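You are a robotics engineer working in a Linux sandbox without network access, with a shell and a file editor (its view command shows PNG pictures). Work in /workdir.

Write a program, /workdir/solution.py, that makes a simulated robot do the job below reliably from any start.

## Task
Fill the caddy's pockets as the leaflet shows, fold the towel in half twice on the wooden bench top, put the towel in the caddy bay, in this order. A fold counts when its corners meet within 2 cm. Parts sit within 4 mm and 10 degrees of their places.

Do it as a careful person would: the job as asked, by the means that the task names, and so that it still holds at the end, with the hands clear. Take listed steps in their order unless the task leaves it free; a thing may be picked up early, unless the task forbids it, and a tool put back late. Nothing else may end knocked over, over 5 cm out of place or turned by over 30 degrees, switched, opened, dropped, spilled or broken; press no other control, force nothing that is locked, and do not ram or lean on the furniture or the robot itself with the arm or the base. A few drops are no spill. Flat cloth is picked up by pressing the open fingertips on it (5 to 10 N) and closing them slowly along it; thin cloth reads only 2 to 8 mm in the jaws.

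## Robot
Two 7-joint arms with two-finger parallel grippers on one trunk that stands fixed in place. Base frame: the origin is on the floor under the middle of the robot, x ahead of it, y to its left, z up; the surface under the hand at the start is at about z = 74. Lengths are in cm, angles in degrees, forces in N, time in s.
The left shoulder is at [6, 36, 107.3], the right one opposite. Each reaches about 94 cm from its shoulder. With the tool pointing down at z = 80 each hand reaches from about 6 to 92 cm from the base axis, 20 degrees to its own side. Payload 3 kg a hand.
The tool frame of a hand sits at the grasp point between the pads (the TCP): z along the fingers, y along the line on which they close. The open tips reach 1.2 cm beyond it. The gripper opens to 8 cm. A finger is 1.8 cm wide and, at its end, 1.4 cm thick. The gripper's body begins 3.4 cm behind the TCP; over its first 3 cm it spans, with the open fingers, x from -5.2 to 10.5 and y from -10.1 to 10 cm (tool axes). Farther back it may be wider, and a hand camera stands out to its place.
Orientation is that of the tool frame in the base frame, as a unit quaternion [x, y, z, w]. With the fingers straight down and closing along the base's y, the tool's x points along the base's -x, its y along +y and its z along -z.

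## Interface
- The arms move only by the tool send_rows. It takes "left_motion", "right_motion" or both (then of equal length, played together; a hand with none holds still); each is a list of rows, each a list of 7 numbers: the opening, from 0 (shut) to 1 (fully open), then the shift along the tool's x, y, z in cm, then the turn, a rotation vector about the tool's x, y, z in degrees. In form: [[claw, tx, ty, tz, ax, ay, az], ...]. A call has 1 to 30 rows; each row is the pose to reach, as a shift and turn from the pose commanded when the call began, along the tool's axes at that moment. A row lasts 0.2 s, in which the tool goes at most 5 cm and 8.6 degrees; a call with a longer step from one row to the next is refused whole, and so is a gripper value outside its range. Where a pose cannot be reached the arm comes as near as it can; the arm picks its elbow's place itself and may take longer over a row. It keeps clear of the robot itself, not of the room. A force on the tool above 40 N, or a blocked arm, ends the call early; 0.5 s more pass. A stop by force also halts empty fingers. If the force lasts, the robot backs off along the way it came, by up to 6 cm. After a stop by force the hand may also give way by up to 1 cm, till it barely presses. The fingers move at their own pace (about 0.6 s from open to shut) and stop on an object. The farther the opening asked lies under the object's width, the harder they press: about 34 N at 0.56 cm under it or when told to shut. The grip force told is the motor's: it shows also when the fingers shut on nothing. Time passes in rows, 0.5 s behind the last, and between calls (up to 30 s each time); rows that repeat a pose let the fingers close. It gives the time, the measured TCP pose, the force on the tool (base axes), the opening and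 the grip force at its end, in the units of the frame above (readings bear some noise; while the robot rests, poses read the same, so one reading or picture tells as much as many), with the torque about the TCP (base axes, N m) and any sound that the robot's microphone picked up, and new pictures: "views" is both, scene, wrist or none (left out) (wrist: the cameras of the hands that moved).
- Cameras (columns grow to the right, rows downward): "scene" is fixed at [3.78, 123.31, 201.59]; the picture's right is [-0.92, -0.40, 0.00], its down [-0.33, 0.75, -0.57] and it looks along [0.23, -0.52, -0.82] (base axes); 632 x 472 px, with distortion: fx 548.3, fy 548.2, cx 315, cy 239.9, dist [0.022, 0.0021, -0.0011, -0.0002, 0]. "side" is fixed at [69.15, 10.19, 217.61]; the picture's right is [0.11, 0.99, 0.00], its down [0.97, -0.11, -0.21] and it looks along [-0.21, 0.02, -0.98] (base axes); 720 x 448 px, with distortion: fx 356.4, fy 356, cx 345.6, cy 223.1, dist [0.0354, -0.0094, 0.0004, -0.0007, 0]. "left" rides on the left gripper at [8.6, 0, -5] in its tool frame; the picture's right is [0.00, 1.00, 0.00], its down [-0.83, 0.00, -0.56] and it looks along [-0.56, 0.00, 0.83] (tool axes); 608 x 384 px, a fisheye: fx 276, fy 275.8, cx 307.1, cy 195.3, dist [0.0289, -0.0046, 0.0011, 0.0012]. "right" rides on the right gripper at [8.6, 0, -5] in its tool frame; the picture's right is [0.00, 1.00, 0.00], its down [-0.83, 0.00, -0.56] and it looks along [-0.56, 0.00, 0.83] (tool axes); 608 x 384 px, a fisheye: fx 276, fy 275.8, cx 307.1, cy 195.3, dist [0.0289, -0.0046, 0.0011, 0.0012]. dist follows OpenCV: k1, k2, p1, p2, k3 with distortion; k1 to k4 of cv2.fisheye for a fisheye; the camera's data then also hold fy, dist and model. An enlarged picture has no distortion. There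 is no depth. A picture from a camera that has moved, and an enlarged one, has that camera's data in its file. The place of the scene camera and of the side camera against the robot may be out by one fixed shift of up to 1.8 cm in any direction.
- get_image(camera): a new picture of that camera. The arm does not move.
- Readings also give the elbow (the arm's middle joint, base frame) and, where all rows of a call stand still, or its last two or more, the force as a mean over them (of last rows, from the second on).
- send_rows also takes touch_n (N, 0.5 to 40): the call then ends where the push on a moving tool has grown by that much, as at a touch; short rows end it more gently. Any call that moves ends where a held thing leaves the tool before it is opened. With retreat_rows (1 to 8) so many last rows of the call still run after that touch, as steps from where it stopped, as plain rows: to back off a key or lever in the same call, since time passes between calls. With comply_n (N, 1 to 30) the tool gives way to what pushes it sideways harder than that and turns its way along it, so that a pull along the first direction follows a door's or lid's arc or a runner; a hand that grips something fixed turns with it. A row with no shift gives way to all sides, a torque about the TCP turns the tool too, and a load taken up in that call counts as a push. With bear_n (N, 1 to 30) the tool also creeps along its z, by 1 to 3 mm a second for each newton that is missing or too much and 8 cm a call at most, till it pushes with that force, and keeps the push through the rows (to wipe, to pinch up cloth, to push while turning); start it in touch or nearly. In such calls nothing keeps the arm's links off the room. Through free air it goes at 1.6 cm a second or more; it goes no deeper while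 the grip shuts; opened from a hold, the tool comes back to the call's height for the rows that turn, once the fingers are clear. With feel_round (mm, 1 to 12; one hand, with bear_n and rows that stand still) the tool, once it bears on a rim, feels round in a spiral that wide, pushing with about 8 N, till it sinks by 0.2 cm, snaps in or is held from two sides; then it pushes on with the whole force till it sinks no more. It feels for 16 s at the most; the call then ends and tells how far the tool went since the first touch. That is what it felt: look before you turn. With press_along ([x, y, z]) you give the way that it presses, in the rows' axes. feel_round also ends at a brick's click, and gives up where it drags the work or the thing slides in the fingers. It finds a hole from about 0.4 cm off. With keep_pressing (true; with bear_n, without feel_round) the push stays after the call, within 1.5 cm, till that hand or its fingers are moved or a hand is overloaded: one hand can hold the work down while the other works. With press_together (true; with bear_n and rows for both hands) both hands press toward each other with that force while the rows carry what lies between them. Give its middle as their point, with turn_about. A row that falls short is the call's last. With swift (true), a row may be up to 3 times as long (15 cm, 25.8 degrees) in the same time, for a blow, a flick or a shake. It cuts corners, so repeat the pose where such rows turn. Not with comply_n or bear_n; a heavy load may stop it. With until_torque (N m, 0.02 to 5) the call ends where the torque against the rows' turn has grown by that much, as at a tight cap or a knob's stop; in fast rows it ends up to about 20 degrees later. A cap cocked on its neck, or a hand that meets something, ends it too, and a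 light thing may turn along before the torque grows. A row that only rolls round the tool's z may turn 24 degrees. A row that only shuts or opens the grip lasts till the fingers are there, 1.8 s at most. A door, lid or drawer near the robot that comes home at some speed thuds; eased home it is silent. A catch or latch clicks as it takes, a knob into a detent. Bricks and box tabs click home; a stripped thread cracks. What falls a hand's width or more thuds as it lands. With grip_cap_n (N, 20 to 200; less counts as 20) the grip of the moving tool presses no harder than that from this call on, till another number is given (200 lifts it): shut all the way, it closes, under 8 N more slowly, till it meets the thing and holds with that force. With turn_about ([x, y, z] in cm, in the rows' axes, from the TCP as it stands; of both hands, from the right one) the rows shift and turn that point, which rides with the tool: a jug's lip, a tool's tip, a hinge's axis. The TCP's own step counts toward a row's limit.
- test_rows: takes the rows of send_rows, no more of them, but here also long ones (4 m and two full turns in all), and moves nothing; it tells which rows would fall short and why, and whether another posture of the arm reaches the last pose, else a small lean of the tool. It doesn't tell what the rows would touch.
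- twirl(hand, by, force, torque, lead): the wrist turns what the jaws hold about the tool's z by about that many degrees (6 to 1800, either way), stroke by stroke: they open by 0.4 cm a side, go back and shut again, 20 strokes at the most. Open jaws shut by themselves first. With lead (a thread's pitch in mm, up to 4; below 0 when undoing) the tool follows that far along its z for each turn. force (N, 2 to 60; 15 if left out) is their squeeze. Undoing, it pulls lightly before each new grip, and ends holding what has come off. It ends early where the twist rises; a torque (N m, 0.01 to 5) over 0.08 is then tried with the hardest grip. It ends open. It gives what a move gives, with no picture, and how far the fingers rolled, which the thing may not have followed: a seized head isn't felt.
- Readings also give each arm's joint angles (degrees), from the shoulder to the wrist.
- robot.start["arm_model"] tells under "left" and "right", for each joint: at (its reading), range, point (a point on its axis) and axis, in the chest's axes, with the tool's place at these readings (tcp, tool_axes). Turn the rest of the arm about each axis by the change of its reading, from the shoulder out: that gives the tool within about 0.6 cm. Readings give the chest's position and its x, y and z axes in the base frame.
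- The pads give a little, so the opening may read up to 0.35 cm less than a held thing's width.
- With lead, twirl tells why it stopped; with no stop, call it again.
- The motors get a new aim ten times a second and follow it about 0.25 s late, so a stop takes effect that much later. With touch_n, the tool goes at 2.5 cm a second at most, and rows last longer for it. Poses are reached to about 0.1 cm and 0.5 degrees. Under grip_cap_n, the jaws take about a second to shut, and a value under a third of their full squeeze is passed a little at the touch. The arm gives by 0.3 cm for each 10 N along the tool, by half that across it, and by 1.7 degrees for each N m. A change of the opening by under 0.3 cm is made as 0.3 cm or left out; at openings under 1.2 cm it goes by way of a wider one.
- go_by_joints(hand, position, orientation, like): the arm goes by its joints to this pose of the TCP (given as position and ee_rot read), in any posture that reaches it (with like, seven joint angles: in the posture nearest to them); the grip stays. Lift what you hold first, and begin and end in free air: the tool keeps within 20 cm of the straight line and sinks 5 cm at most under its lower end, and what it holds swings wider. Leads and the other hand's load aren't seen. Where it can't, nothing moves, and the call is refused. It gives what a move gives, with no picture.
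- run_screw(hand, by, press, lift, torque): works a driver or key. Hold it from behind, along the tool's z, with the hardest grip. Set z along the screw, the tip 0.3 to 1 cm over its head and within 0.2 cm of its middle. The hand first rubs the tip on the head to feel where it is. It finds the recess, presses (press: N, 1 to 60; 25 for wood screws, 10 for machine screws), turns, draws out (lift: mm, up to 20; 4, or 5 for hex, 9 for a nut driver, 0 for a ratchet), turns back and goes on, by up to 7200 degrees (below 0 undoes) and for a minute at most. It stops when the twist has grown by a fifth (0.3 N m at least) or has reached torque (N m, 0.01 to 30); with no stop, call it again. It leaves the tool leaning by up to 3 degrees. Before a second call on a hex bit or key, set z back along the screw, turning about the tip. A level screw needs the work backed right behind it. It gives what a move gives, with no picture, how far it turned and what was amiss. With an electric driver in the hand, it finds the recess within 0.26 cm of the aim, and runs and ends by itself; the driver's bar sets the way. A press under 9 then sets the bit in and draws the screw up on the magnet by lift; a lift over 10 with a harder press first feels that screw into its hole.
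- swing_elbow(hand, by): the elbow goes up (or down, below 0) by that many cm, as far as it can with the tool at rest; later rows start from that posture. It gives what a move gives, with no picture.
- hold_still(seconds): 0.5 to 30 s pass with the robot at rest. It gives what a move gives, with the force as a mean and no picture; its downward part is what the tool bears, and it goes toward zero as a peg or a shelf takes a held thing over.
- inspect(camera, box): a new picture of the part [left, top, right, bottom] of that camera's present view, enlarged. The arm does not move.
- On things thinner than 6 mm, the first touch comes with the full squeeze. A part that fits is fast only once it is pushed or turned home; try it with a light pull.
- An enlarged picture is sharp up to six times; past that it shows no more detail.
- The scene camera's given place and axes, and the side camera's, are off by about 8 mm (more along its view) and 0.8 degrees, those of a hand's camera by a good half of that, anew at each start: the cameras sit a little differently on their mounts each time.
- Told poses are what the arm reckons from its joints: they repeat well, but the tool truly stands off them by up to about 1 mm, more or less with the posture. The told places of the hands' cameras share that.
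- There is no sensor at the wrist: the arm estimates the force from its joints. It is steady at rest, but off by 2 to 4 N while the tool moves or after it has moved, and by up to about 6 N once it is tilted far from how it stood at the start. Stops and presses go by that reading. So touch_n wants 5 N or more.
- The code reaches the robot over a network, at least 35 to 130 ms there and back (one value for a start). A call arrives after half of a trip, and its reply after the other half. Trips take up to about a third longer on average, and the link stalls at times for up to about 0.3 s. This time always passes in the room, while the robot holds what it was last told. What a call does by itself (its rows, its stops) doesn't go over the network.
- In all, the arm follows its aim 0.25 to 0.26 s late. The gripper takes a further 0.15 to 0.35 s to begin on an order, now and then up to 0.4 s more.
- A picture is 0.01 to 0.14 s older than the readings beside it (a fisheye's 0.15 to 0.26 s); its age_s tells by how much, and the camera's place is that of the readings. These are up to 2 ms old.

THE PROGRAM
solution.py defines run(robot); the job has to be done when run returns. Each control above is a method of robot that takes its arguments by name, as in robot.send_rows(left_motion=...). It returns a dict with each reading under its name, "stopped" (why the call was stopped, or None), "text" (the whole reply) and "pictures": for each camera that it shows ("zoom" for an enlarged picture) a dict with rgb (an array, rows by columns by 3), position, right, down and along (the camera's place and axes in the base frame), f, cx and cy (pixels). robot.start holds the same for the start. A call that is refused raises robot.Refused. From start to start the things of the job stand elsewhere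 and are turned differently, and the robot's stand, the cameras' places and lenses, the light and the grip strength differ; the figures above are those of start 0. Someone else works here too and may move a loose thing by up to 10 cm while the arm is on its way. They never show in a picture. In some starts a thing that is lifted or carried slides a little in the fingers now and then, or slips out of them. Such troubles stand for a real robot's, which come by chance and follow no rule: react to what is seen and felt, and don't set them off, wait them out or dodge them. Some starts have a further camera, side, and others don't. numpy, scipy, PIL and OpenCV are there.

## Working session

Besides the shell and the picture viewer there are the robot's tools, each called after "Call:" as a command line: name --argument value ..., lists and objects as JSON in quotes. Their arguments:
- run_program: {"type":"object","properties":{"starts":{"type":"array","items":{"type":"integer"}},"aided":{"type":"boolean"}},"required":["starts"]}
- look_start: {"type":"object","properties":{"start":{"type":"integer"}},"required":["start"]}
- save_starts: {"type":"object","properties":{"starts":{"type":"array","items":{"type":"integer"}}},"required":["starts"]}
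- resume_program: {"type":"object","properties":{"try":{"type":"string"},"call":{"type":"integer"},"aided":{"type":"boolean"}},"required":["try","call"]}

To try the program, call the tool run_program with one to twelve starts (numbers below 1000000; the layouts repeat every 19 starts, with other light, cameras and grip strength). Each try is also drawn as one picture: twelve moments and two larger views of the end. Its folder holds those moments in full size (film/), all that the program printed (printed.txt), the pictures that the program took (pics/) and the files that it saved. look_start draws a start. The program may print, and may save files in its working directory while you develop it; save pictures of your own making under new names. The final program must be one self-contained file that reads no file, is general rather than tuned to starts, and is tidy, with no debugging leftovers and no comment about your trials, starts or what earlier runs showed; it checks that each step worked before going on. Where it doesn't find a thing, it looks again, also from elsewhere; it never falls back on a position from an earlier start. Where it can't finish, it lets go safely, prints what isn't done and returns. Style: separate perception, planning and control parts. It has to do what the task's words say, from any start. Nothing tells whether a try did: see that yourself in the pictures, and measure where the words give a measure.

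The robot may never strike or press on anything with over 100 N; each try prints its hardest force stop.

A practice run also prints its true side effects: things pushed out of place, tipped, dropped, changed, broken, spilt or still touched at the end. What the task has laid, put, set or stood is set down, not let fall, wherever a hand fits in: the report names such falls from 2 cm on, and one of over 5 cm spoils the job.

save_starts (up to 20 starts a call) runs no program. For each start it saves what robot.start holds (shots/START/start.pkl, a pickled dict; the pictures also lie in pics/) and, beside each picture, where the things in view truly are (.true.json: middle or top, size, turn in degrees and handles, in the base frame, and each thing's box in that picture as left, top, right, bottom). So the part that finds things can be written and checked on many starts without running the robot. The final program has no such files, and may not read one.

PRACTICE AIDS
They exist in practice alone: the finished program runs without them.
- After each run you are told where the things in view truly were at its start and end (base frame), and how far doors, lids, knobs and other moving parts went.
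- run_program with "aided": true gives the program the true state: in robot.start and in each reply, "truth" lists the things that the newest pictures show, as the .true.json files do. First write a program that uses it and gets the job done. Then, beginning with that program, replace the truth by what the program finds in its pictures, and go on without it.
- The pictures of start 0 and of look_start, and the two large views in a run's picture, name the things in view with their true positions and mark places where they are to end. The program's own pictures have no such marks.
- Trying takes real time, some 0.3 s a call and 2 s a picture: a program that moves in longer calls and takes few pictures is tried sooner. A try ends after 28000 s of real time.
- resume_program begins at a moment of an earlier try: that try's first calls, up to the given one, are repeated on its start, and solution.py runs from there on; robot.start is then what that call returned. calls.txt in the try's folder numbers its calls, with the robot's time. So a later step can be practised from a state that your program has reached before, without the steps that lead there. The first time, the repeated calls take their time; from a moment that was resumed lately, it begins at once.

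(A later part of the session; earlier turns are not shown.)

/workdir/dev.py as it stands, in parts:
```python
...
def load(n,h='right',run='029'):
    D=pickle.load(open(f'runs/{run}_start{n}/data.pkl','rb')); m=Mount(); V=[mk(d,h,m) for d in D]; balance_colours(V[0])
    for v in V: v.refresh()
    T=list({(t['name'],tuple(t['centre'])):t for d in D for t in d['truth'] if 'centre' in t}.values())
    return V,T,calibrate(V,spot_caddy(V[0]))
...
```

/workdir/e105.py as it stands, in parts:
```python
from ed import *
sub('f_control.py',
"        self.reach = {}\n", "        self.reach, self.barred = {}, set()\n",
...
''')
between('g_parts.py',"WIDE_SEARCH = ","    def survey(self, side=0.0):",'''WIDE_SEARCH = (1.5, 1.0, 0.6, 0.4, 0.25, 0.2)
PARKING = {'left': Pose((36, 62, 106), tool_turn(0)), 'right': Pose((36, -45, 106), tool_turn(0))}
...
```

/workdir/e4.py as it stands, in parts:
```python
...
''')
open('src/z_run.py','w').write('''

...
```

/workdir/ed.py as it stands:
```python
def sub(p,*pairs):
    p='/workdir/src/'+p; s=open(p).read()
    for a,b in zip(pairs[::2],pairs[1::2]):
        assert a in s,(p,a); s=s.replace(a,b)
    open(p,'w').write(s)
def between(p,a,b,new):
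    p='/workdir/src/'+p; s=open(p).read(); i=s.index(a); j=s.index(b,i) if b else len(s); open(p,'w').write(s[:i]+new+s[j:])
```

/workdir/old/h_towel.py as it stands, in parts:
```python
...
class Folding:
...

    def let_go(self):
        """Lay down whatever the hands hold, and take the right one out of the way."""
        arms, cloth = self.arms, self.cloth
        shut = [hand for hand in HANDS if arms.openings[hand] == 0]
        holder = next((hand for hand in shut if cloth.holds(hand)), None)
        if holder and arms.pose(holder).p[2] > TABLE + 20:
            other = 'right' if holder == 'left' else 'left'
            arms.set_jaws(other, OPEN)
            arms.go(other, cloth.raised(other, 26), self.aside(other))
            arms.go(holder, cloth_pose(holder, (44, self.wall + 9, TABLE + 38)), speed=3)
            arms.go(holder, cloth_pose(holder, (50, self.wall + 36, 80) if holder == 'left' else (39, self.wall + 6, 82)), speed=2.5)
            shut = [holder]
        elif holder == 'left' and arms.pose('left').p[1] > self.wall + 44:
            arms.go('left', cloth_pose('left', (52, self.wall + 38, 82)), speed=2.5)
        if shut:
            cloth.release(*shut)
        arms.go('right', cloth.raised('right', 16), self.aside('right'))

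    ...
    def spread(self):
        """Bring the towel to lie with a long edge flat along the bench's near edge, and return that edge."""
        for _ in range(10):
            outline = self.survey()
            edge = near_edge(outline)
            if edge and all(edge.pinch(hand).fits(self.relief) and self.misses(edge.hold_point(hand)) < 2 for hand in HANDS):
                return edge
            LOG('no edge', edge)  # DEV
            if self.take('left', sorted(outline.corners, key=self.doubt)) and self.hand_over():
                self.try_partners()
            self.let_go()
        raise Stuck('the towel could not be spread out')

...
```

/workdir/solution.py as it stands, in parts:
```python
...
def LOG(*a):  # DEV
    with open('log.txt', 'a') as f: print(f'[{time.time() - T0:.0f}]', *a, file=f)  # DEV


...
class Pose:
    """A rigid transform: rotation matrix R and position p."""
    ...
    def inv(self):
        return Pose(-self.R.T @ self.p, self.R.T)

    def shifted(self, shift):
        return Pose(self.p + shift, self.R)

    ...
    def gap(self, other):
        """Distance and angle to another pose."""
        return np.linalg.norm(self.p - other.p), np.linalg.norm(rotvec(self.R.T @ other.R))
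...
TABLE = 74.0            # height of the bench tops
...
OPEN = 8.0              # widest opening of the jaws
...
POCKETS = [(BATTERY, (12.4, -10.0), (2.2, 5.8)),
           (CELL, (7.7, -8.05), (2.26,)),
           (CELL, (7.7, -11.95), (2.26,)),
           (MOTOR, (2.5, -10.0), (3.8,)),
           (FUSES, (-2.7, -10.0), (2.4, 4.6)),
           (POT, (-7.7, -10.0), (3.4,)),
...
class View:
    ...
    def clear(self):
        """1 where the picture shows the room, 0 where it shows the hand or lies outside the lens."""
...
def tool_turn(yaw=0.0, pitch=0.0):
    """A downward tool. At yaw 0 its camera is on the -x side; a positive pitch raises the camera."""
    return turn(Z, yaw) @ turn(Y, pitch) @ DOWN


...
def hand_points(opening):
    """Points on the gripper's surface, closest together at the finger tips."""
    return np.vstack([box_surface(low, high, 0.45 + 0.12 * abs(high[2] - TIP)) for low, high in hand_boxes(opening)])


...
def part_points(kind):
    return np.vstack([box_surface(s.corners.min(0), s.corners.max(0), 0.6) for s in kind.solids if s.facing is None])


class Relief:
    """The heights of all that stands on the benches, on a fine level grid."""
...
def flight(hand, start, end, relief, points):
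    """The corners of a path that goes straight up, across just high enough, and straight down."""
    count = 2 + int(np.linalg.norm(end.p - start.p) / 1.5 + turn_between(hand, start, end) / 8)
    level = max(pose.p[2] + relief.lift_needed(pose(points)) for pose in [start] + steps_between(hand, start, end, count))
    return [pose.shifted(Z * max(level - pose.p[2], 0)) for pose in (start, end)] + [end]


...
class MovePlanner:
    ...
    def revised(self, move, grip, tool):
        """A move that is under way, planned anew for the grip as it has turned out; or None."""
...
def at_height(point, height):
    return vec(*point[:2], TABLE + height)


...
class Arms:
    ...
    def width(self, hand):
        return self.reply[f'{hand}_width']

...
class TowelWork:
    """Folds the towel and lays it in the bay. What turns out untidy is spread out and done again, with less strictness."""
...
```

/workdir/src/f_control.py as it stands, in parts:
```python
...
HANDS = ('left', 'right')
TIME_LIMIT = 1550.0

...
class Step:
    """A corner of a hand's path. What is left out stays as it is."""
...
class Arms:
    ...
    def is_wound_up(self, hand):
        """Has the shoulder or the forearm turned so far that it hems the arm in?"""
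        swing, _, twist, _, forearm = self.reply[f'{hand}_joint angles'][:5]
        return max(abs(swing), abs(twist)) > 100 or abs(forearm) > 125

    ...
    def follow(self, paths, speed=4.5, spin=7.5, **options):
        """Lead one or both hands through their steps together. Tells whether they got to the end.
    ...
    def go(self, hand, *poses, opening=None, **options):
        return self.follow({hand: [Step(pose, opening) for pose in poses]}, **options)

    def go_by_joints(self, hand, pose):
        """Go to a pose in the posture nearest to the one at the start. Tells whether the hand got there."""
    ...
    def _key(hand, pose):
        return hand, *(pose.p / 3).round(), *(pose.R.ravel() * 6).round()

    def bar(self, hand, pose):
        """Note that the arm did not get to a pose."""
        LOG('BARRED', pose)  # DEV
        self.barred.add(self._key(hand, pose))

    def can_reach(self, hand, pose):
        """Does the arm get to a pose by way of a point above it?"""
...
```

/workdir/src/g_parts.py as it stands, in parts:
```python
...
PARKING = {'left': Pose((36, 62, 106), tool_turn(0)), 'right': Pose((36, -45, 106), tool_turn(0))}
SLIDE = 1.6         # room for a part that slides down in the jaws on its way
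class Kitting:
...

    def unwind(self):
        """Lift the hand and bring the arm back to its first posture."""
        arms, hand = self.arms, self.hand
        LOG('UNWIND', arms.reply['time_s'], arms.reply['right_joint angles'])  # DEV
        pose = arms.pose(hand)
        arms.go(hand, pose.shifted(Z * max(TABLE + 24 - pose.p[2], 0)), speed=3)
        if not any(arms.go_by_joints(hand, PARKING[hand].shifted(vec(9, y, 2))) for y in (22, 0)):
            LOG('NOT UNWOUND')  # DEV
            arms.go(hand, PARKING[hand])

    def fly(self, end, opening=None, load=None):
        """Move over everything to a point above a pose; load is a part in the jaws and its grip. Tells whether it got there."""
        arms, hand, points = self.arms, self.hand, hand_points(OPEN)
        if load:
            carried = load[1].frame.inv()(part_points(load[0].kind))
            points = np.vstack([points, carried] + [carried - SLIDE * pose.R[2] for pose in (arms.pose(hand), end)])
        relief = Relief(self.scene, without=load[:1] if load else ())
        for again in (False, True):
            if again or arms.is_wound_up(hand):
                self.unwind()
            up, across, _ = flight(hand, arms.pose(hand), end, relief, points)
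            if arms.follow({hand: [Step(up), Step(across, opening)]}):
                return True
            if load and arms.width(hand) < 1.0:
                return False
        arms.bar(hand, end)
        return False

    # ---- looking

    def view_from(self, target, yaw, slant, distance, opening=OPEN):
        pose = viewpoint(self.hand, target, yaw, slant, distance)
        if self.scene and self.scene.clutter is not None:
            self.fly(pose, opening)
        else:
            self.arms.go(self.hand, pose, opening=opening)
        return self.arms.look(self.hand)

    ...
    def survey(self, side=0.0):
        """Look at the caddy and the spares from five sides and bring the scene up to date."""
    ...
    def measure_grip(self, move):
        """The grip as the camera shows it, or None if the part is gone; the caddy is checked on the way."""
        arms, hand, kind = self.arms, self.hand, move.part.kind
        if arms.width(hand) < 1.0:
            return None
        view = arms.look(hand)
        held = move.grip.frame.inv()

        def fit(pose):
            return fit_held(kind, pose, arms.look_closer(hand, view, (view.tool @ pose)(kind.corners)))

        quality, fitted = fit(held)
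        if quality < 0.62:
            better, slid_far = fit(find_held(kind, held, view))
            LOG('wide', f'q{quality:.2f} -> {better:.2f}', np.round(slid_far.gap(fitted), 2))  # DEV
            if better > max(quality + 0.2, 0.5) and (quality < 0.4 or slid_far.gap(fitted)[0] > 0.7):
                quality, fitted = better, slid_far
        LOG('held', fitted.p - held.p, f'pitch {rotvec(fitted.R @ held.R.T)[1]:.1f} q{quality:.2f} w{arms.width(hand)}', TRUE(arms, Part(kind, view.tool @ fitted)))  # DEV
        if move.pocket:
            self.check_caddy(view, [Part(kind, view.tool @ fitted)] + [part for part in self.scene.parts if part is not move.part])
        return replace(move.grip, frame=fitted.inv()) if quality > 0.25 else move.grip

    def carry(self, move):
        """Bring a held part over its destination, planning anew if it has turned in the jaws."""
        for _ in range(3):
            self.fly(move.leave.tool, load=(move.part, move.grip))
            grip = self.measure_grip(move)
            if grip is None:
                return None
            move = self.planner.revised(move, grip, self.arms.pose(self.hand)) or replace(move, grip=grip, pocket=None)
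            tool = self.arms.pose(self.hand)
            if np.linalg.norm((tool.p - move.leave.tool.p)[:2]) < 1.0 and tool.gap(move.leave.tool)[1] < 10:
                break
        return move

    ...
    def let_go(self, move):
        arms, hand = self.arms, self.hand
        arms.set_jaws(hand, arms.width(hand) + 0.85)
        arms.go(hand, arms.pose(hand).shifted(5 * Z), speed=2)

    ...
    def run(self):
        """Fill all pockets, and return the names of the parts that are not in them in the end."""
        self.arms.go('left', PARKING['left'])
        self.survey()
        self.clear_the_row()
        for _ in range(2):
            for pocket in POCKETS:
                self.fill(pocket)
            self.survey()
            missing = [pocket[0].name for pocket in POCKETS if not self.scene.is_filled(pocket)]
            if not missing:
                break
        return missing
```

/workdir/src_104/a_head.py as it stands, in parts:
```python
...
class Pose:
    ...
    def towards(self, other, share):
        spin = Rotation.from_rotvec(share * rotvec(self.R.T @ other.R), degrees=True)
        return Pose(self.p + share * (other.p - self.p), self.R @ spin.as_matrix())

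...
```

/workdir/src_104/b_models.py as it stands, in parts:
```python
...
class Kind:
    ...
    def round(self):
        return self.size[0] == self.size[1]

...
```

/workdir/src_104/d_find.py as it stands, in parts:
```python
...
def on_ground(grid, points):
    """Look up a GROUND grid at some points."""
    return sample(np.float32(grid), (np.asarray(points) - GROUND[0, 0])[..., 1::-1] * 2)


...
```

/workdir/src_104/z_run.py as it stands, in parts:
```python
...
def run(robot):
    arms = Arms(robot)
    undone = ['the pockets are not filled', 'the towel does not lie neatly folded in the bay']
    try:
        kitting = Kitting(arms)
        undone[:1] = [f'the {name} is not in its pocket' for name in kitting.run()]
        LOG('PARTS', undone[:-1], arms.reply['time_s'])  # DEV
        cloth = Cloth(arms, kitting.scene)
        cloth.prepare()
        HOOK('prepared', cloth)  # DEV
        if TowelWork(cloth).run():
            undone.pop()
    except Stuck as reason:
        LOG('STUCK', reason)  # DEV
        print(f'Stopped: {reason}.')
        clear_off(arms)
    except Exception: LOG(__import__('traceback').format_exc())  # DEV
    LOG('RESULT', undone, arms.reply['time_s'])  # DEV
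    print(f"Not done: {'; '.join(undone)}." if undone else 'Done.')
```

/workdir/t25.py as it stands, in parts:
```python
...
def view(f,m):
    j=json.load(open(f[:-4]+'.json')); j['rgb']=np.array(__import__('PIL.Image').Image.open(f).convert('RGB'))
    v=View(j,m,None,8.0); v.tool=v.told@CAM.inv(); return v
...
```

```bash
cd /workdir; grep -h -B3 -A6 -E "wide q0.49 -> 0.97|wide q0.48 -> 0.93|wide q0.50 -> 0.99|wide q0.60 -> 0.99" runs/105_start*/log.txt | cut -c1-200; grep -n "def fit_held" -B2 -A48 src/d_find.py; grep -h "held \[" runs/105_start*/log.txt | python -c "
import sys,re,numpy as np
for l in sys.stdin:
    e=np.array(re.search(r'err \[(.*?)\]',l).group(1).split(),float) if 'err [' in l else None
    if e is None or np.linalg.norm(e)>0.45: print(l[:150].rstrip())"
```

```text
[415] gripped 4.46 of 4.46 off [0.07 0.01 0.02] [0.46 0.92 1.02]
[429]    fits [(0.5, [0.04, -0.05, 0.04], 0.0), (0.46, [0.04, -0.04, 0.04], 0.0), (0.4, [0.04, -0.03, 0.04], 0.0)]
[431]    fits [(0.99, [0.04, 0.05, -0.08], 0.0), (0.95, [0.04, 0.02, -0.08], 0.0), (0.87, [-0.01, -0.11, -0.06], 0.4)]
[431] wide q0.50 -> 0.99 [0.44 4.42]
[431] held [ 0.04 -0.05  0.04] pitch 0.0 q0.50 w4.46 | err [-0.05 -0.01  0.02] T0.3/2 y0.1
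[437]    208.4 stopped in row 6 (right hand): the force on the tool changed by as much as was asked; the commanded pose now l r [ 40.67 -29.3   77.81] F[1.  1.7 3.3] w4.46 [[0.14, 0.27]]
[443] UNWIND 214.1 [138.8, 51.4, -101.9, 173.8, 82.6, 46.3, -49.2]
[460] examined fuse case [ 40.09 -29.36  76.2 ] T0 q0.97 <[ 40.09 -29.36  74.  ] yaw -79.9 z [-0.  0.  1.]> moved [0.17 0.06] | err [0.09 0.04 0.  ] T0.0/0 y0.1
[462] plan fuse case HOME grip 0.71 take 0.39 leave 0.43 <[0. 0. 4.] yaw -90.0 z [ 0.  0. -1.]> w 4.46 open 6.26 
    take <[ 40.09 -29.36  78.  ] yaw -169.9 z [ 0. -0. -1.]> leave <[47.79 -1.1  78.6 ] yaw -179.7 z [ 0.  0. -1.]> drop 0.0
--
[562] gripped 4.45 of 4.46 off [-0.01 -0.    0.07] [-0.66 -0.31 -1.  ]
[570]    fits [(0.6, [-0.08, -0.1, -0.09], 0.0), (0.56, [-0.08, 0.0, -0.09], 0.0), (0.49, [-0.08, -0.09, -0.08], 0.0)]
[572]    fits [(0.99, [0.02, -0.03, -0.11], 0.0), (0.95, [0.01, -0.04, -0.11], 0.0), (0.88, [-0.04, 0.0, -0.1], 0.4)]
[572] wide q0.60 -> 0.99 [0.65 1.96]
[572] held [-0.08 -0.1  -0.09] pitch 0.0 q0.60 w4.45 | err [ 0.08 -0.02  0.16] T0.0/1 y0.2
[600] examined fuse case [ 55.86 -30.42  76.2 ] T0 q0.94 <[ 55.86 -30.42  74.  ] yaw -60.5 z [0. 0. 1.]> moved [0.16 0.49] | err [-0.04 -0.02  0.  ] T0.0/0 y-0.5
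[602] plan fuse case HOME grip 0.71 take 0.39 leave 0.44 <[0. 0. 4.] yaw -90.0 z [ 0.  0. -1.]> w 4.46 open 6.26 
    take <[ 55.86 -30.42  78.  ] yaw -150.5 z [-0. -0. -1.]> leave <[47.86 -0.73 78.6 ] yaw 178.5 z [ 0. -0. -1.]> drop 0.0
[610] hover [0.05 0.04 0.  ] turn 0.3 q0.99 | err [0.01 0.01 0.  ] T0.0/0 y-0.2
[616] gripped 4.43 of 4.46 off [-0.03  0.01 -0.05] [ 0.14 -0.09 -0.41]
--
[559] gripped 4.44 of 4.46 off [ 0.01 -0.02  0.02] [-0.03 -0.26  1.03]
[568]    fits [(0.49, [0.05, -0.06, 0.06], 0.0), (0.45, [0.05, -0.06, 0.06], 0.0), (0.39, [0.05, -0.06, 0.06], 0.0)]
[570]    fits [(0.97, [-0.03, -0.01, 0.03], 0.0), (0.93, [-0.03, -0.01, 0.03], 0.0), (0.86, [0.01, -0.02, 0.02], 0.3)]
[570] wide q0.49 -> 0.97 [0.92 2.01]
[570] held [-0.56 -0.02  0.75] pitch 2.0 q0.97 w4.44 | err [ 0.19 -0.3  -0.44] T2.0/1 y0.0
[598] examined fuse case [ 60.2  -34.53  76.2 ] T0 q0.86 <[ 60.2  -34.53  74.  ] yaw -157.8 z [ 0. -0.  1.]> moved [0.56 2.2 ] | err [-0.   -0.13  0.  ] T0.0/0 y0.2
[600] plan fuse case HOME grip 0.71 take 0.58 leave 0.44 <[0. 0. 4.] yaw -90.0 z [ 0.  0. -1.]> w 4.46 open 6.26 
    take <[ 60.2  -34.53  78.  ] yaw 112.2 z [-0.  0. -1.]> leave <[47.86 -0.77 78.6 ] yaw 179.4 z [ 0. -0. -1.]> drop 0.0
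[604] hover [-0.09  0.04  0.  ] turn 1.0 q0.96 | err [-0.1  -0.09  0.  ] T0.0/0 y-0.8
[611] gripped 4.4 of 4.46 off [-0.   -0.05 -0.01] [-0.64 -1.07  0.19]
--
[299] gripped 2.04 of 2.08 off [-0.03 -0.03  0.01] [-1.38 -0.91  0.34]
[307]    fits [(0.48, [0.03, -0.06, -0.0], 0.0), (0.44, [0.03, -0.06, -0.0], 0.0), (0.38, [0.03, -0.06, -0.0], 0.1)]
[311]    fits [(0.93, [-0.02, 0.03, -0.02], 0.0), (0.89, [-0.02, 0.03, -0.02], 0.0), (0.83, [-0.02, 0.03, -0.02], 0.0)]
[311] wide q0.48 -> 0.93 [1.24 8.58]
[311] held [ 0.38 -0.16 -1.18] pitch 8.6 q0.93 w2.04 | err [ 0.43 -0.07 -0.28] T8.6/0 y132.0
[311] caddy [ 0.   -0.13  0.  ] -0.46 q0.92
[320]    fits [(0.94, [0.06, -0.1, 0.04], 0.0), (0.9, [0.06, -0.1, 0.04], 0.0), (0.84, [0.07, -0.1, 0.04], 0.2)]
[320] held [ 0.06 -0.1   0.04] pitch 0.0 q0.94 w2.04 | err [ 0.52 -0.19 -0.24] T0.2/9 y131.8
[320] caddy [-0.15 -0.1   0.  ] -0.33 q0.86
[327] seat short 0.21 [ 0.07 -0.08  0.21] [ 1.  -3.1  4.4]
281-
282-
283:def fit_held(kind, held, view):
284-    """The quality and pose of a part in the jaws, near a given pose. The least change that explains the view is taken."""
285-    fits, narrow, wide = [], (0.3, 0.2, 0.12), (1.0, 0.7, 0.4, 0.2, 0.12)
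286-    for reaches, stiffness, handicap in ((narrow, 1e5, 0.0), (wide, 1e5, 0.04), (wide, 300, 0.1)):
287-        quality, pose = fit_in_jaws(kind, held, view, reaches, (40, 10, 40, stiffness))
288-        fits.append((quality - handicap, pose))
289-    LOG('   fits', [(round(float(q), 2), (f.p - held.p).round(2).tolist(), round(float(f.gap(held)[1]), 1)) for q, f in fits])  # DEV
290-    return max(fits, key=lambda fit: fit[0])
291-
292-
293-def find_held(kind, held, view):
294-    """The pose of a part that has slid or pitched far in the jaws."""
295-    starts = [Pose((x, 0, z), turn(Y, pitch)) @ held
296-              for x, z, pitch in itertools.product((-2.4, -1.2, 0, 1.2, 2.4), (-1.2, 0, 1.2, 2.4), range(-45, 46, 15))]
297-    starts.sort(key=lambda pose: -rated(Part(kind, view.tool @ pose), [view], 0.5).quality)
298-    fits = [fit_in_jaws(kind, pose, view, (1.0, 0.7, 0.4, 0.25, 0.15), (2, 10, 2, 10)) for pose in starts[:12]]
299-    return max(fits, key=lambda fit: fit[0] - fit[1].gap(held)[1] / 300)[1]
300-
301-
302-def settled(part, scene):
303-    """The ways in which a nearly level part may rest: exactly level, on a surface or in a hole."""
304-    kind, up = part.kind, part.pose.R.T @ Z
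305-    level = [Z, -Z, unit(up * (1, 1, 0))] if kind.round else [Z, -Z, X, -X, Y, -Y]
306-    nearest = max(level, key=lambda axis: axis @ up)
307-    lean = angle_between(nearest, up)
308-    if lean > 20:
309-        return []
310-    R = part.pose.R @ turn(np.cross(nearest, up), lean)
311-    pose = Pose(part.centre - R @ kind.middle, R)
312-    corners = pose(kind.corners)
313-    rests = [(scene.height_under(part.centre + share * (corners - part.centre)), 0.0) for share in (0.0, 0.7)]
314-    if nearest[2] > 0.5:
315-        rests = scene.holes_at(pose.p, kind) or rests
316-    foot = corners[:, 2].min()
317-    return [Part(kind, pose.shifted(Z * (height - foot)), sunk) for height, sunk in set(rests)
318-            if height - 1.2 < foot < height + 1.2 + sunk]
319-
320-
321-def mark_score(mark, colour, pose, view):
322-    """Positive where a picture shows a part's mark in its place, negative where it is missing."""
323-    frame, (rows, cols) = pose @ mark.frame, mark.pattern.shape
324-    spare = 2
325-    u, v = np.meshgrid((np.arange(-spare, cols + spare) + 0.5) / cols - 0.5,
326-                       0.5 - (np.arange(-spare, rows + spare) + 0.5) / rows)
327-    uv = view.project(frame(np.stack([u * mark.size[0], v * mark.size[1], 0 * u], -1)))
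328-    facing = frame.R[:, 2] @ unit(view.pose.p - frame.p)
329-    rgb = sample(view.rgb, uv)
330-    foreign = max(colour_map(rgb, other).mean() for other in PART_COLOURS if other != colour)
331-    if facing < 0.3 or sample(view.clear, uv).min() < 0.5 or colour_map(rgb, colour).mean() < 0.2 or foreign > 0.08:
[570] held [-0.56 -0.02  0.75] pitch 2.0 q0.97 w4.44 | err [ 0.19 -0.3  -0.44] T2.0/1 y0.0
[311] held [ 0.38 -0.16 -1.18] pitch 8.6 q0.93 w2.04 | err [ 0.43 -0.07 -0.28] T8.6/0 y132.0
[320] held [ 0.06 -0.1   0.04] pitch 0.0 q0.94 w2.04 | err [ 0.52 -0.19 -0.24] T0.2/9 y131.8
```

```bash
cd /workdir; cat > e108.py <<'EOF'
from ed import *
between('g_parts.py',"    def unwind(self):","    # ---- looking\n",'''    def unwind(self):
        """Lift the empty hand and bring the arm back to its first posture."""
        arms, hand = self.arms, self.hand
        LOG('UNWIND', arms.reply['time_s'], arms.reply['right_joint angles'])  # DEV
        pose = arms.pose(hand)
        arms.go(hand, pose.shifted(Z * max(TABLE + 24 - pose.p[2], 0)), speed=3)
        if not any(arms.go_by_joints(hand, Pose((*spot, 108), tool_turn(0))) for spot in ((45, -23), (45, -45), (60, -30))):
            LOG('NOT UNWOUND')  # DEV
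            arms.go(hand, PARKING[hand])

    def fly(self, end, opening=None, load=None):
        """Move over everything to a point above a pose. Tells whether the hand got there.

        An empty hand is given an opening, and may unwind its arm; load is a part in the jaws and its grip.
        """
        arms, hand, points = self.arms, self.hand, hand_points(OPEN)
        if load:
            carried = load[1].frame.inv()(part_points(load[0].kind))
            points = np.vstack([points, carried] + [carried - SLIDE * pose.R[2] for pose in (arms.pose(hand), end)])
        relief = Relief(self.scene, without=load[:1] if load else ())
        for unwinding in (arms.is_wound_up(hand), True) if opening else (False,):
            if unwinding:
                self.unwind()
            up, across, _ = flight(hand, arms.pose(hand), end, relief, points)
            if arms.follow({hand: [Step(up), Step(across, opening)]}):
                return True
        return False

''')
sub('g_parts.py',
'''            if better > max(quality + 0.2, 0.5) and (quality < 0.4 or slid_far.gap(fitted)[0] > 0.7):
''','''            sunk = (fitted(kind.middle) - slid_far(kind.middle)) @ view.tool.R[2]
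            if better > max(quality + 0.2, 0.5) and (quality < 0.4 or sunk > 1.0):
''',
'''        for _ in range(3):
            self.fly(move.leave.tool, load=(move.part, move.grip))
            grip = self.measure_grip(move)
            if grip is None:
                return None
            move = self.planner.revised(move, grip, self.arms.pose(self.hand)) or replace(move, grip=grip, pocket=None)
            tool = self.arms.pose(self.hand)
''','''        arms, hand = self.arms, self.hand
        for _ in range(3):
            if not (self.fly(move.leave.tool, load=(move.part, move.grip)) or arms.reply['stopped']):
                arms.bar(hand, (move.take if arms.is_wound_up(hand) else move.leave).tool)
            grip = self.measure_grip(move)
            if grip is None:
                return None
            tool = arms.pose(hand)
            move = self.planner.revised(move, grip, tool) or replace(move, grip=grip, pocket=None)
''',
'''        for _ in range(2):
            for pocket in POCKETS:
''','''        for _ in range(3):
            self.arms.barred.clear()
            for pocket in POCKETS:
''',
'''        self.arms.go('left', PARKING['left'])
        self.survey()
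''','''        self.arms.go('left', PARKING['left'])
        self.survey()
''')
sub('f_control.py',
'''        """Note that the arm did not get to a pose."""
''','''        """Note that the arm did not get to a pose, and doubt what is known of the others."""
''',
'''        self.barred.add(self._key(hand, pose))
''','''        self.barred.add(self._key(hand, pose))
        self.reach.clear()
''',
"TIME_LIMIT = 1550.0","TIME_LIMIT = 2000.0     # seconds after which the job is given up")
sub('z_run.py',
'''        if TowelWork(cloth).run():
            undone.pop()
''','''        work = TowelWork(cloth)
        if work.run():
            undone[-1:] = ["the towel's corners may not meet closely enough"] if work.leniency > 1.2 else []
''')
EOF
python e108.py; python build.py final; python -c "import solution"; sed -n 1,140p solution.py; grep -n "DEV\|LOG\|SHOW\|HOOK\|TRUE(\|REL(\|pickle\|open(\|truth" solution.py
```

```text
2724 lines
"""Kit a pit caddy: fill its pockets as the leaflet shows, fold the towel twice, lay it in the bay.

Lengths are in cm, angles in degrees, forces in N; poses are in the robot's base frame.
"""
import copy
import functools
import itertools
from dataclasses import dataclass, field, replace

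import cv2
import numpy as np
from scipy import ndimage
from scipy.spatial import ConvexHull
from scipy.spatial.transform import Rotation


# ======================================================================================
# Geometry
# ======================================================================================

X, Y, Z = np.eye(3)


def vec(*values):
    return np.array(values, float)


def unit(v):
    v = np.asarray(v, float)
    return v / (np.linalg.norm(v, axis=-1, keepdims=True) + 1e-12)


def turn(axis, degrees):
    """Rotation matrix about an axis."""
    return Rotation.from_rotvec(unit(axis) * np.radians(degrees)).as_matrix()


def rotvec(matrix):
    """Rotation vector of a matrix, in degrees."""
    return Rotation.from_matrix(matrix).as_rotvec(degrees=True)


def heading(v):
    return float(np.degrees(np.arctan2(v[1], v[0])))


def angle_between(a, b):
    return float(np.degrees(np.arccos(np.clip(unit(a) @ unit(b), -1, 1))))


def wrap(degrees, period=360.0):
    return (degrees + period / 2) % period - period / 2


class Pose:
    """A rigid transform: rotation matrix R and position p."""

    def __init__(self, p=(0, 0, 0), R=np.eye(3)):
        self.p, self.R = np.array(p, float), np.array(R, float)

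    def __matmul__(self, other):
        return Pose(self.p + self.R @ other.p, self.R @ other.R)

    def __call__(self, points):
        return np.asarray(points, float) @ self.R.T + self.p

    def inv(self):
        return Pose(-self.R.T @ self.p, self.R.T)

    def shifted(self, shift):
        return Pose(self.p + shift, self.R)

    def nudged(self, step):
        """Moved by a shift and a rotation vector (radians), both along its own axes."""
        return self @ Pose(step[:3], Rotation.from_rotvec(step[3:]).as_matrix())

    def towards(self, other, share):
        spin = Rotation.from_rotvec(share * rotvec(self.R.T @ other.R), degrees=True)
        return Pose(self.p + share * (other.p - self.p), self.R @ spin.as_matrix())

    def gap(self, other):
        """Distance and angle to another pose."""
        return np.linalg.norm(self.p - other.p), np.linalg.norm(rotvec(self.R.T @ other.R))


# ======================================================================================
# Models: the shapes of the hand and of the things
# ======================================================================================

TABLE = 74.0            # height of the bench tops
BENCH_EDGE = 30.5       # x of the wooden bench's near edge
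TIP = 1.2               # the finger tips reach this far beyond the TCP
OPEN = 8.0              # widest opening of the jaws


@dataclass(eq=False)
class Solid:
    """A convex piece of a model, with the colour class that it shows (None: no telling colour)."""
    corners: np.ndarray
    colour: str = None
    facing: np.ndarray = None       # a flat patch is seen from this side only
    depth: float = 0.0              # a flat patch may lie this deep under its rim
    covered: tuple = ()             # the ends of a cylinder that other pieces hide: -1 bottom, 1 top


def box(x, y, z, colour=None, facing=None):
    spans = [s if isinstance(s, tuple) else (-s / 2, s / 2) for s in (x, y, z)]
    return Solid(np.unique(list(itertools.product(*spans)), axis=0).astype(float), colour, facing)


def rounded(solid, radius):
    """A box with its edges rounded off."""
    signs = np.sign(solid.corners - solid.corners.mean(0))
    bulges = unit(np.vstack([np.eye(3), 1 - np.eye(3), np.ones(3)]))
    return replace(solid, corners=(solid.corners[:, None] + radius * signs[:, None] * (bulges - 1)).reshape(-1, 3))


def cylinder(diameter, z, colour=None, x=0.0, **more):
    angles = np.linspace(0, 2 * np.pi, 24, endpoint=False)
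    ring = [(x + diameter / 2 * np.cos(a), diameter / 2 * np.sin(a), h) for h in sorted(set(z)) for a in angles]
    return Solid(np.array(ring), colour, **more)


def disc(diameter, z, colour, x=0.0):
    return cylinder(diameter, (z, z), colour, x, facing=Z)


def hand_boxes(opening):
    """The gripper as boxes (low corner, high corner) in the tool frame; the fingers come first."""
    h = opening / 2
    finger = [((-0.9, h, -1.0), (0.9, h + 1.4, TIP)),
              ((-1.1, h + 0.3, -2.2), (1.1, h + 2.0, -1.0)),
              ((-1.1, h + 0.6, -3.6), (1.1, h + 2.6, -2.2))]
    mirrored = [((lo[0], -hi[1], lo[2]), (hi[0], -lo[1], hi[2])) for lo, hi in finger]
    body = [((-2.4, -10.1, -5.0), (2.4, 10.1, -3.4)),
            ((-3.2, -10.4, -11.0), (3.2, 10.4, -5.0)),
            ((-5.2, -3.0, -9.0), (0.0, 3.0, -3.5)),
            ((0.0, -2.0, -10.0), (10.5, 2.0, -3.5)),
            ((-5.0, -5.0, -30.0), (5.0, 5.0, -11.0))]
    return np.array(finger + mirrored + body, float)
```

```bash
cd /workdir; python - <<'EOF'
import ast,builtins,re,collections
src=open('solution.py').read(); t=ast.parse(src)
names=collections.Counter(re.findall(r'[A-Za-z_]\w*',src))
# defined once and never used
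for n in ast.walk(t):
    if isinstance(n,(ast.FunctionDef,ast.ClassDef)) and names[n.name]==1 and not n.name.startswith('__'): print('unused def',n.name,n.lineno)
    if isinstance(n,ast.Name) and isinstance(n.ctx,ast.Store) and names[n.id]==1: print('unused name',n.id,n.lineno)
    if isinstance(n,(ast.Import,ast.ImportFrom)):
        for a in n.names:
            if names[(a.asname or a.name).split('.')[0]]==1: print('unused import',a.name)
# undefined globals
import symtable, solution
def walk(s):
    for y in s.get_symbols():
        if y.is_global() and y.is_referenced() and not hasattr(solution,y.get_name()) and not hasattr(builtins,y.get_name()): print('UNDEFINED',y.get_name(),s.get_name())
    for c in s.get_children(): walk(c)
walk(symtable.symtable(src,'s','exec'))
# unused locals
for f in ast.walk(t):
    if isinstance(f,ast.FunctionDef):
        st={n.id for n in ast.walk(f) if isinstance(n,ast.Name) and isinstance(n.ctx,ast.Store)}; ld={n.id for n in ast.walk(f) if isinstance(n,ast.Name) and isinstance(n.ctx,ast.Load)}
        if st-ld-{'_'}: print('unused local',f.name,st-ld)
        ar={a.arg for a in f.args.args}-ld-{'self'}
        if ar: print('unused arg',f.name,ar)
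print(max(map(len,src.splitlines())), sum(len(l)>130 for l in src.splitlines()))
EOF
sed -n '/^class Kitting/,/^# Control: looking at the towel/p' solution.py | sed -n '95,260p'
```

```text
unused def on_ground 634
unused def towards 77
UNDEFINED middle top
UNDEFINED size top
UNDEFINED y top
UNDEFINED x top
UNDEFINED z top
unused arg let_go {'move'}
150 10
        """Look at a part from both its ends and from above. Tells whether it is still there."""
        along = heading(part.pose.R[:, 2] if part.tilt > 10 else part.pose.R[:, 1])
        middle = middle_yaw(self.hand, part.centre)
        yaws = sorted((middle + wrap(along + offset - middle) for offset in (0, 180)),
                      reverse=yaw_and_lean(self.hand, self.arms.pose(self.hand))[0] > middle)
        views = [self.view_from(part.centre, yaw, slant, 21)
                 for yaw, slant in ((yaws[0], 45), (np.mean(yaws), 20), (yaws[1], 45))]
        seen = fit_part(part.kind, part.centre, views, self.scene, [part])
        part.pose, part.sunk, part.examined = seen.pose, seen.sunk, seen.quality > 0.4
        return part.examined

    def choose_part(self, pocket):
        """The part that is to go into a pocket: one that stands upright and near it, if there is a choice."""
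        for side in (0, -15, 15, None):
            spares = [p for p in self.scene.parts if p.kind is pocket[0] and not self.scene.is_home(p)]
            if spares or side is None:
                goal = self.scene.goal(pocket).p
                return min(spares, key=lambda p: p.tilt + np.linalg.norm(p.centre - goal), default=None)
            self.survey(side)

    # ---- handling

    def take(self, move):
        """Grip a part, after a last look at it. Tells whether it is in the jaws."""
        arms, hand, part, stop = self.arms, self.hand, move.part, move.take
        hover = stop.tool.shifted(7 * way_in(stop.tool))
        if not self.fly(hover, stop.opening):
            arms.bar(hand, stop.tool)
            return False
        view = arms.look(hand)
        seen = rated(fit_level(part, [view], (0.6, 0.3, 0.2)), [view])
        shift = np.linalg.norm(seen.centre - part.centre)
        if seen.quality < (0.15 if part.examined else 0.3) or shift > 0.7:
            return False
        tool = seen.pose @ part.pose.inv() @ stop.tool if seen.quality > 0.35 else stop.tool
        arms.go(hand, tool.shifted(7 * way_in(tool)))
        arms.go(hand, tool, touch_n=8)
        if np.linalg.norm(arms.pose(hand).p - tool.p) < 0.4:
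            width = arms.set_jaws(hand, 0)
            if -0.5 < width - move.grip.width < 0.25:
                return True
            arms.set_jaws(hand, stop.opening)
        elif not arms.reply['stopped']:
            arms.bar(hand, stop.tool)
        arms.go(hand, hover, speed=2)
        return False

    def measure_grip(self, move):
        """The grip as the camera shows it, or None if the part is gone; the caddy is checked on the way."""
        arms, hand, kind = self.arms, self.hand, move.part.kind
        if arms.width(hand) < 1.0:
            return None
        view = arms.look(hand)
        held = move.grip.frame.inv()

        def fit(pose):
            return fit_held(kind, pose, arms.look_closer(hand, view, (view.tool @ pose)(kind.corners)))

        quality, fitted = fit(held)
        if quality < 0.62:
            better, slid_far = fit(find_held(kind, held, view))
            sunk = (fitted(kind.middle) - slid_far(kind.middle)) @ view.tool.R[2]
            if better > max(quality + 0.2, 0.5) and (quality < 0.4 or sunk > 1.0):
                quality, fitted = better, slid_far
        if move.pocket:
            self.check_caddy(view, [Part(kind, view.tool @ fitted)] + [part for part in self.scene.parts if part is not move.part])
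        return replace(move.grip, frame=fitted.inv()) if quality > 0.25 else move.grip

    def carry(self, move):
        """Bring a held part over its destination, planning anew if it has turned in the jaws."""
        arms, hand = self.arms, self.hand
        for _ in range(3):
            if not (self.fly(move.leave.tool, load=(move.part, move.grip)) or arms.reply['stopped']):
                arms.bar(hand, (move.take if arms.is_wound_up(hand) else move.leave).tool)
            grip = self.measure_grip(move)
            if grip is None:
                return None
            tool = arms.pose(hand)
            move = self.planner.revised(move, grip, tool) or replace(move, grip=grip, pocket=None)
            if np.linalg.norm((tool.p - move.leave.tool.p)[:2]) < 1.0 and tool.gap(move.leave.tool)[1] < 10:
                break
        return move

    def seat(self, move):
        """Lower a held part into its pocket. Tells whether it went in."""
        arms, hand = self.arms, self.hand
        in_caddy = self.scene.caddy.inv() @ move.leave.part
        drop = (move.leave.tool.p - move.leave.part(move.grip.frame.p))[2]
        depth = FOAM_TOP - CADDY_FLOOR

        def tool_at(height):
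            return (self.scene.caddy @ in_caddy @ move.grip.frame).shifted(Z * height)

        planned = move.grip.frame
        for _ in range(3):
            arms.go(hand, Pose((*tool_at(0).p[:2], arms.pose(hand).p[2]), tool_at(0).R), tool_at(depth + 0.7), speed=2)
            move.grip = self.measure_grip(move)
            if move.grip is None:
                return False
            shift, twist = move.grip.frame.gap(planned)
            if shift > 1.0 or twist > 10:
                break
            if arms.pose(hand).gap(tool_at(depth + 0.7))[0] > 2.5:
                continue
            arms.go(hand, tool_at(depth + 0.4))
            arms.go(hand, tool_at(drop), speed=0.4, touch_n=7)
            height = arms.pose(hand).p[2] - tool_at(0).p[2]
            if 0.9 < height < depth + 0.3:
                on_the_rim = {'feel_round': 4} if height > depth - 0.65 else {}
                arms.follow({hand: [Step(rows=3 if on_the_rim else 10)]}, bear_n=8, **on_the_rim)
            short = arms.pose(hand).p[2] - tool_at(drop).p[2]
            if short + drop < 0.9:
                return True
        arms.go(hand, arms.pose(hand).shifted(3 * Z), speed=2)
        return False

    def let_go(self, move):
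        arms, hand = self.arms, self.hand
        arms.set_jaws(hand, arms.width(hand) + 0.85)
        arms.go(hand, arms.pose(hand).shifted(5 * Z), speed=2)

    def set_down(self, move):
        arms, hand = self.arms, self.hand
        if arms.go(hand, move.leave.tool.shifted(1.5 * Z), speed=2):
            arms.go(hand, move.leave.tool.shifted(-0.05 * Z), speed=0.3, touch_n=6)
        else:
            arms.go(hand, Pose(at_height(arms.pose(hand).p, 1), arms.pose(hand).R), speed=0.6, touch_n=6)
        self.let_go(move)
        move.part.pose, move.part.sunk, move.part.examined = move.leave.part, 0.0, False

    def perform(self, move):
        """Carry out a move. Tells whether the part is seen to be where it should be afterwards."""
        move = self.take(move) and self.carry(move)
        if not move:
            return False
        part, pocket = move.part, move.pocket
        if pocket and not self.seat(move):
            move = move.grip and self.planner.revised(replace(move, pocket=None), move.grip, self.arms.pose(self.hand))
            move = move and self.carry(move)
            if move:
                self.set_down(move)
            return False
        if not pocket:
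            self.set_down(move)
            return self.examine(part)
        self.let_go(move)
        view = self.arms.look(self.hand)
        part.pose, part.sunk = self.scene.goal(pocket), FOAM_TOP - CADDY_FLOOR
        caddy, share = refit_caddy([view], self.scene.caddy, self.scene.parts)
        if share < 0.75 * self.least_share:
            return False
        self.scene.move_caddy(caddy)
        seen = rated(fit_level(part, [view], (0.5, 0.3, 0.2)), [view])
        return seen.quality > 0.4 and self.scene.holds(pocket, seen)

    def clear_the_row(self):
        """Stand up the parts that lie close to the pockets while there is still room to grip them."""
        for part in list(self.scene.parts):
            if part.tilt > 25 and (self.scene.caddy.inv()(part.centre))[1] > -19.5 and self.examine(part):
                move = self.planner.move_part(part, None)
                if move and not self.perform(move):
                    return self.survey()

    def fill(self, pocket):
        """Bring a part into a pocket, by as many moves and new looks as it takes."""
        patience = 8
```

```bash
cd /workdir; python - <<'EOF'
import glob,re
rows=[]
for f in glob.glob('runs/*_start*/log.txt'):
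    run=int(f.split('/')[1].split('_')[0])
    if run<88: continue
    w1=cl=strip=None; sw=None
    for l in open(f):
        l=re.sub(r'^\[\d+\] ','',l.rstrip())
        if l.startswith('sweep') and l.count('yaw')==1: sw=float(re.findall(r' w([\d.]+)',l)[0])
        elif l.startswith('clamped'): w1=sw; cl=float(l.split()[1])
        elif l.startswith('@'):
            m=re.search(r'size \[(.*?)\] notch (\[.*?\]) area \d+ \| pairs ([\d.]+) ([\d.]+) max ([\d.]+)',l)
            if not m: continue
            size=[float(v) for v in m.group(1).split()]
            if size[0]>30: strip=(max(float(m.group(3)),float(m.group(4))),size[1]); w1=None
            elif w1 is not None: rows.append((w1,cl,strip,float(m.group(5)),size,run)); w1=None
import numpy as np
for r in sorted(rows,key=lambda r:r[0])[:26]: print(r)
w=np.array([r[0] for r in rows]); m=np.array([r[3] for r in rows]); s=np.array([r[2][0] if r[2] else 0 for r in rows])
for a,b in ((0,.245),(.245,.33),(.33,.43),(.43,1)):
    k=(w>=a)&(w<b)&(s<1.6); print(a,b,k.sum(),np.median(m[k]),(m[k]<2).mean().round(2))
EOF
```

```text
(0.19, 0.35, (3.0, 13.65), 3.6, [19.87, 14.07], 100)
(0.2, 0.33, (0.9, 14.06), 2.5, [21.13, 13.75], 104)
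(0.2, 0.37, (2.0, 14.46), 1.8, [20.09, 13.57], 90)
(0.23, 0.4, (1.0, 14.34), 1.4, [19.79, 13.85], 101)
(0.23, 0.45, (2.1, 14.36), 4.9, [20.85, 14.71], 104)
(0.24, 0.38, (2.5, 14.3), 2.5, [20.11, 13.56], 90)
(0.25, 0.36, (1.0, 13.74), 1.0, [19.68, 13.61], 104)
(0.26, 0.38, (1.1, 14.1), 1.0, [19.91, 13.86], 102)
(0.26, 0.36, (0.6, 14.27), 1.1, [20.16, 13.74], 101)
(0.27, 0.42, (2.7, 14.19), 5.4, [20.64, 16.24], 90)
(0.27, 0.38, (0.7, 14.23), 0.8, [20.05, 13.63], 101)
(0.27, 0.68, (0.4, 13.99), 1.7, [19.73, 13.86], 100)
(0.28, 0.4, (2.1, 14.41), 2.4, [20.04, 13.83], 103)
(0.28, 0.38, (1.0, 13.93), 1.4, [20.09, 13.81], 103)
(0.28, 0.37, (0.6, 14.22), 1.3, [19.69, 13.62], 90)
(0.28, 0.39, (0.8, 14.98), 1.4, [20.01, 13.78], 104)
(0.28, 0.4, (1.2, 13.73), 12.3, [22.16, 14.8], 100)
(0.28, 0.37, (1.3, 13.93), 1.8, [20.07, 13.59], 101)
(0.29, 0.4, (2.6, 13.79), 1.7, [19.98, 13.87], 100)
(0.29, 0.4, (2.0, 14.56), 1.9, [19.84, 13.83], 104)
(0.29, 0.4, (1.0, 14.09), 1.5, [19.87, 13.81], 103)
(0.3, 0.4, (0.9, 14.97), 3.8, [19.96, 15.45], 104)
(0.3, 0.37, (1.5, 14.26), 1.4, [20.2, 13.64], 101)
(0.3, 0.46, (1.0, 13.96), 2.6, [19.52, 14.79], 100)
(0.31, 0.38, (1.6, 14.2), 1.7, [20.11, 13.68], 102)
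(0.31, 0.43, (1.5, 13.66), 1.7, [19.71, 13.59], 94)
0 0.245 2 1.95 0.5
0.245 0.33 21 1.5 0.86
0.33 0.43 8 1.0 0.75
0.43 1 15 1.1 0.93
```

```bash
cd /workdir; grep -n "def on_ground" -A8 src/*.py; grep -n "on_ground\|towards(" *.py src/*.py | grep -v "^solution" | head
```

```text
src/d_find.py:104:def on_ground(grid, points):
src/d_find.py-105-    """Look up a GROUND grid at some points."""
src/d_find.py-106-    return sample(np.float32(grid), (np.asarray(points) - GROUND[0, 0])[..., 1::-1] * 2)
src/d_find.py-107-
src/d_find.py-108-
src/d_find.py-109-def largest_patch(mask):
src/d_find.py-110-    labels, count = ndimage.label(mask)
src/d_find.py-111-    return labels == 1 + np.argmax(np.bincount(labels.ravel())[1:]) if count else mask
src/d_find.py-112-
src/a_head.py:84:    def towards(self, other, share):
src/d_find.py:104:def on_ground(grid, points):
```

```bash
cd /workdir; cat > e108b.py <<'EOF'
from ed import *
between('d_find.py',"def on_ground(","def largest_patch","")
between('a_head.py',"    def towards(","    def gap(","")
sub('g_parts.py',"def let_go(self, move):","def let_go(self):","self.let_go(move)","self.let_go()",
'''        else:
            arms.go(hand, Pose(at_height(arms.pose(hand).p, 1)''','''        elif arms.width(hand) > 1.0:
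            arms.go(hand, Pose(at_height(arms.pose(hand).p, 1)''')
sub('z_run.py',"    except Stuck as reason:\n","    except Exception as reason:     # whatever stops the job, nothing is left hanging in the jaws\n",
"        LOG('STUCK', reason)  # DEV\n","        LOG('STUCK', reason, '' if isinstance(reason, Stuck) else __import__('traceback').format_exc())  # DEV\n",
"    except Exception: LOG(__import__('traceback').format_exc())  # DEV\n","")
EOF
python e108b.py; python build.py final; python -c "import solution"; cp solution.py solution_108.py; tail -40 solution.py; grep -n "#" solution.py | grep -v "# ====\|# ----" | grep -i "start\b\|trial\|run \|earlier\|tried"
```

```text
2715 lines
        """Tells whether the towel lies folded in the bay in the end."""
        for self.leniency in (1.0, 1.0, 1.1, 1.2, 1.4, 1.7):
            strip = self.fold_once()
            packet = strip and self.fold_again(strip)
            if packet and self.stow(packet):
                return True
            self.cloth.check_caddy()
        return False


# ======================================================================================
# The job as a whole
# ======================================================================================

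def clear_off(arms):
    """Lower what a hand still holds till it rests, let go, and lift both hands clear."""
    for hand in HANDS:
        if arms.openings[hand] == 0 and arms.width(hand) > 0.06:
            pose = arms.pose(hand)
            arms.go(hand, Pose(at_height(pose.p, 3), pose.R), speed=1, touch_n=6)
        arms.set_jaws(hand, min(arms.width(hand) + 2, OPEN))
        pose = arms.pose(hand)
        arms.go(hand, pose.shifted(Z * max(TABLE + 20 - pose.p[2], 0)), speed=3)


def run(robot):
    arms = Arms(robot)
    undone = ['the pockets are not filled', 'the towel does not lie neatly folded in the bay']
    try:
        kitting = Kitting(arms)
        undone[:1] = [f'the {name} is not in its pocket' for name in kitting.run()]
        cloth = Cloth(arms, kitting.scene)
        cloth.prepare()
        work = TowelWork(cloth)
        if work.run():
            undone[-1:] = ["the towel's corners may not meet closely enough"] if work.leniency > 1.2 else []
    except Exception as reason:     # whatever stops the job, nothing is left hanging in the jaws
        print(f'Stopped: {reason}.')
        clear_off(arms)
    print(f"Not done: {'; '.join(undone)}." if undone else 'Done.')
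```

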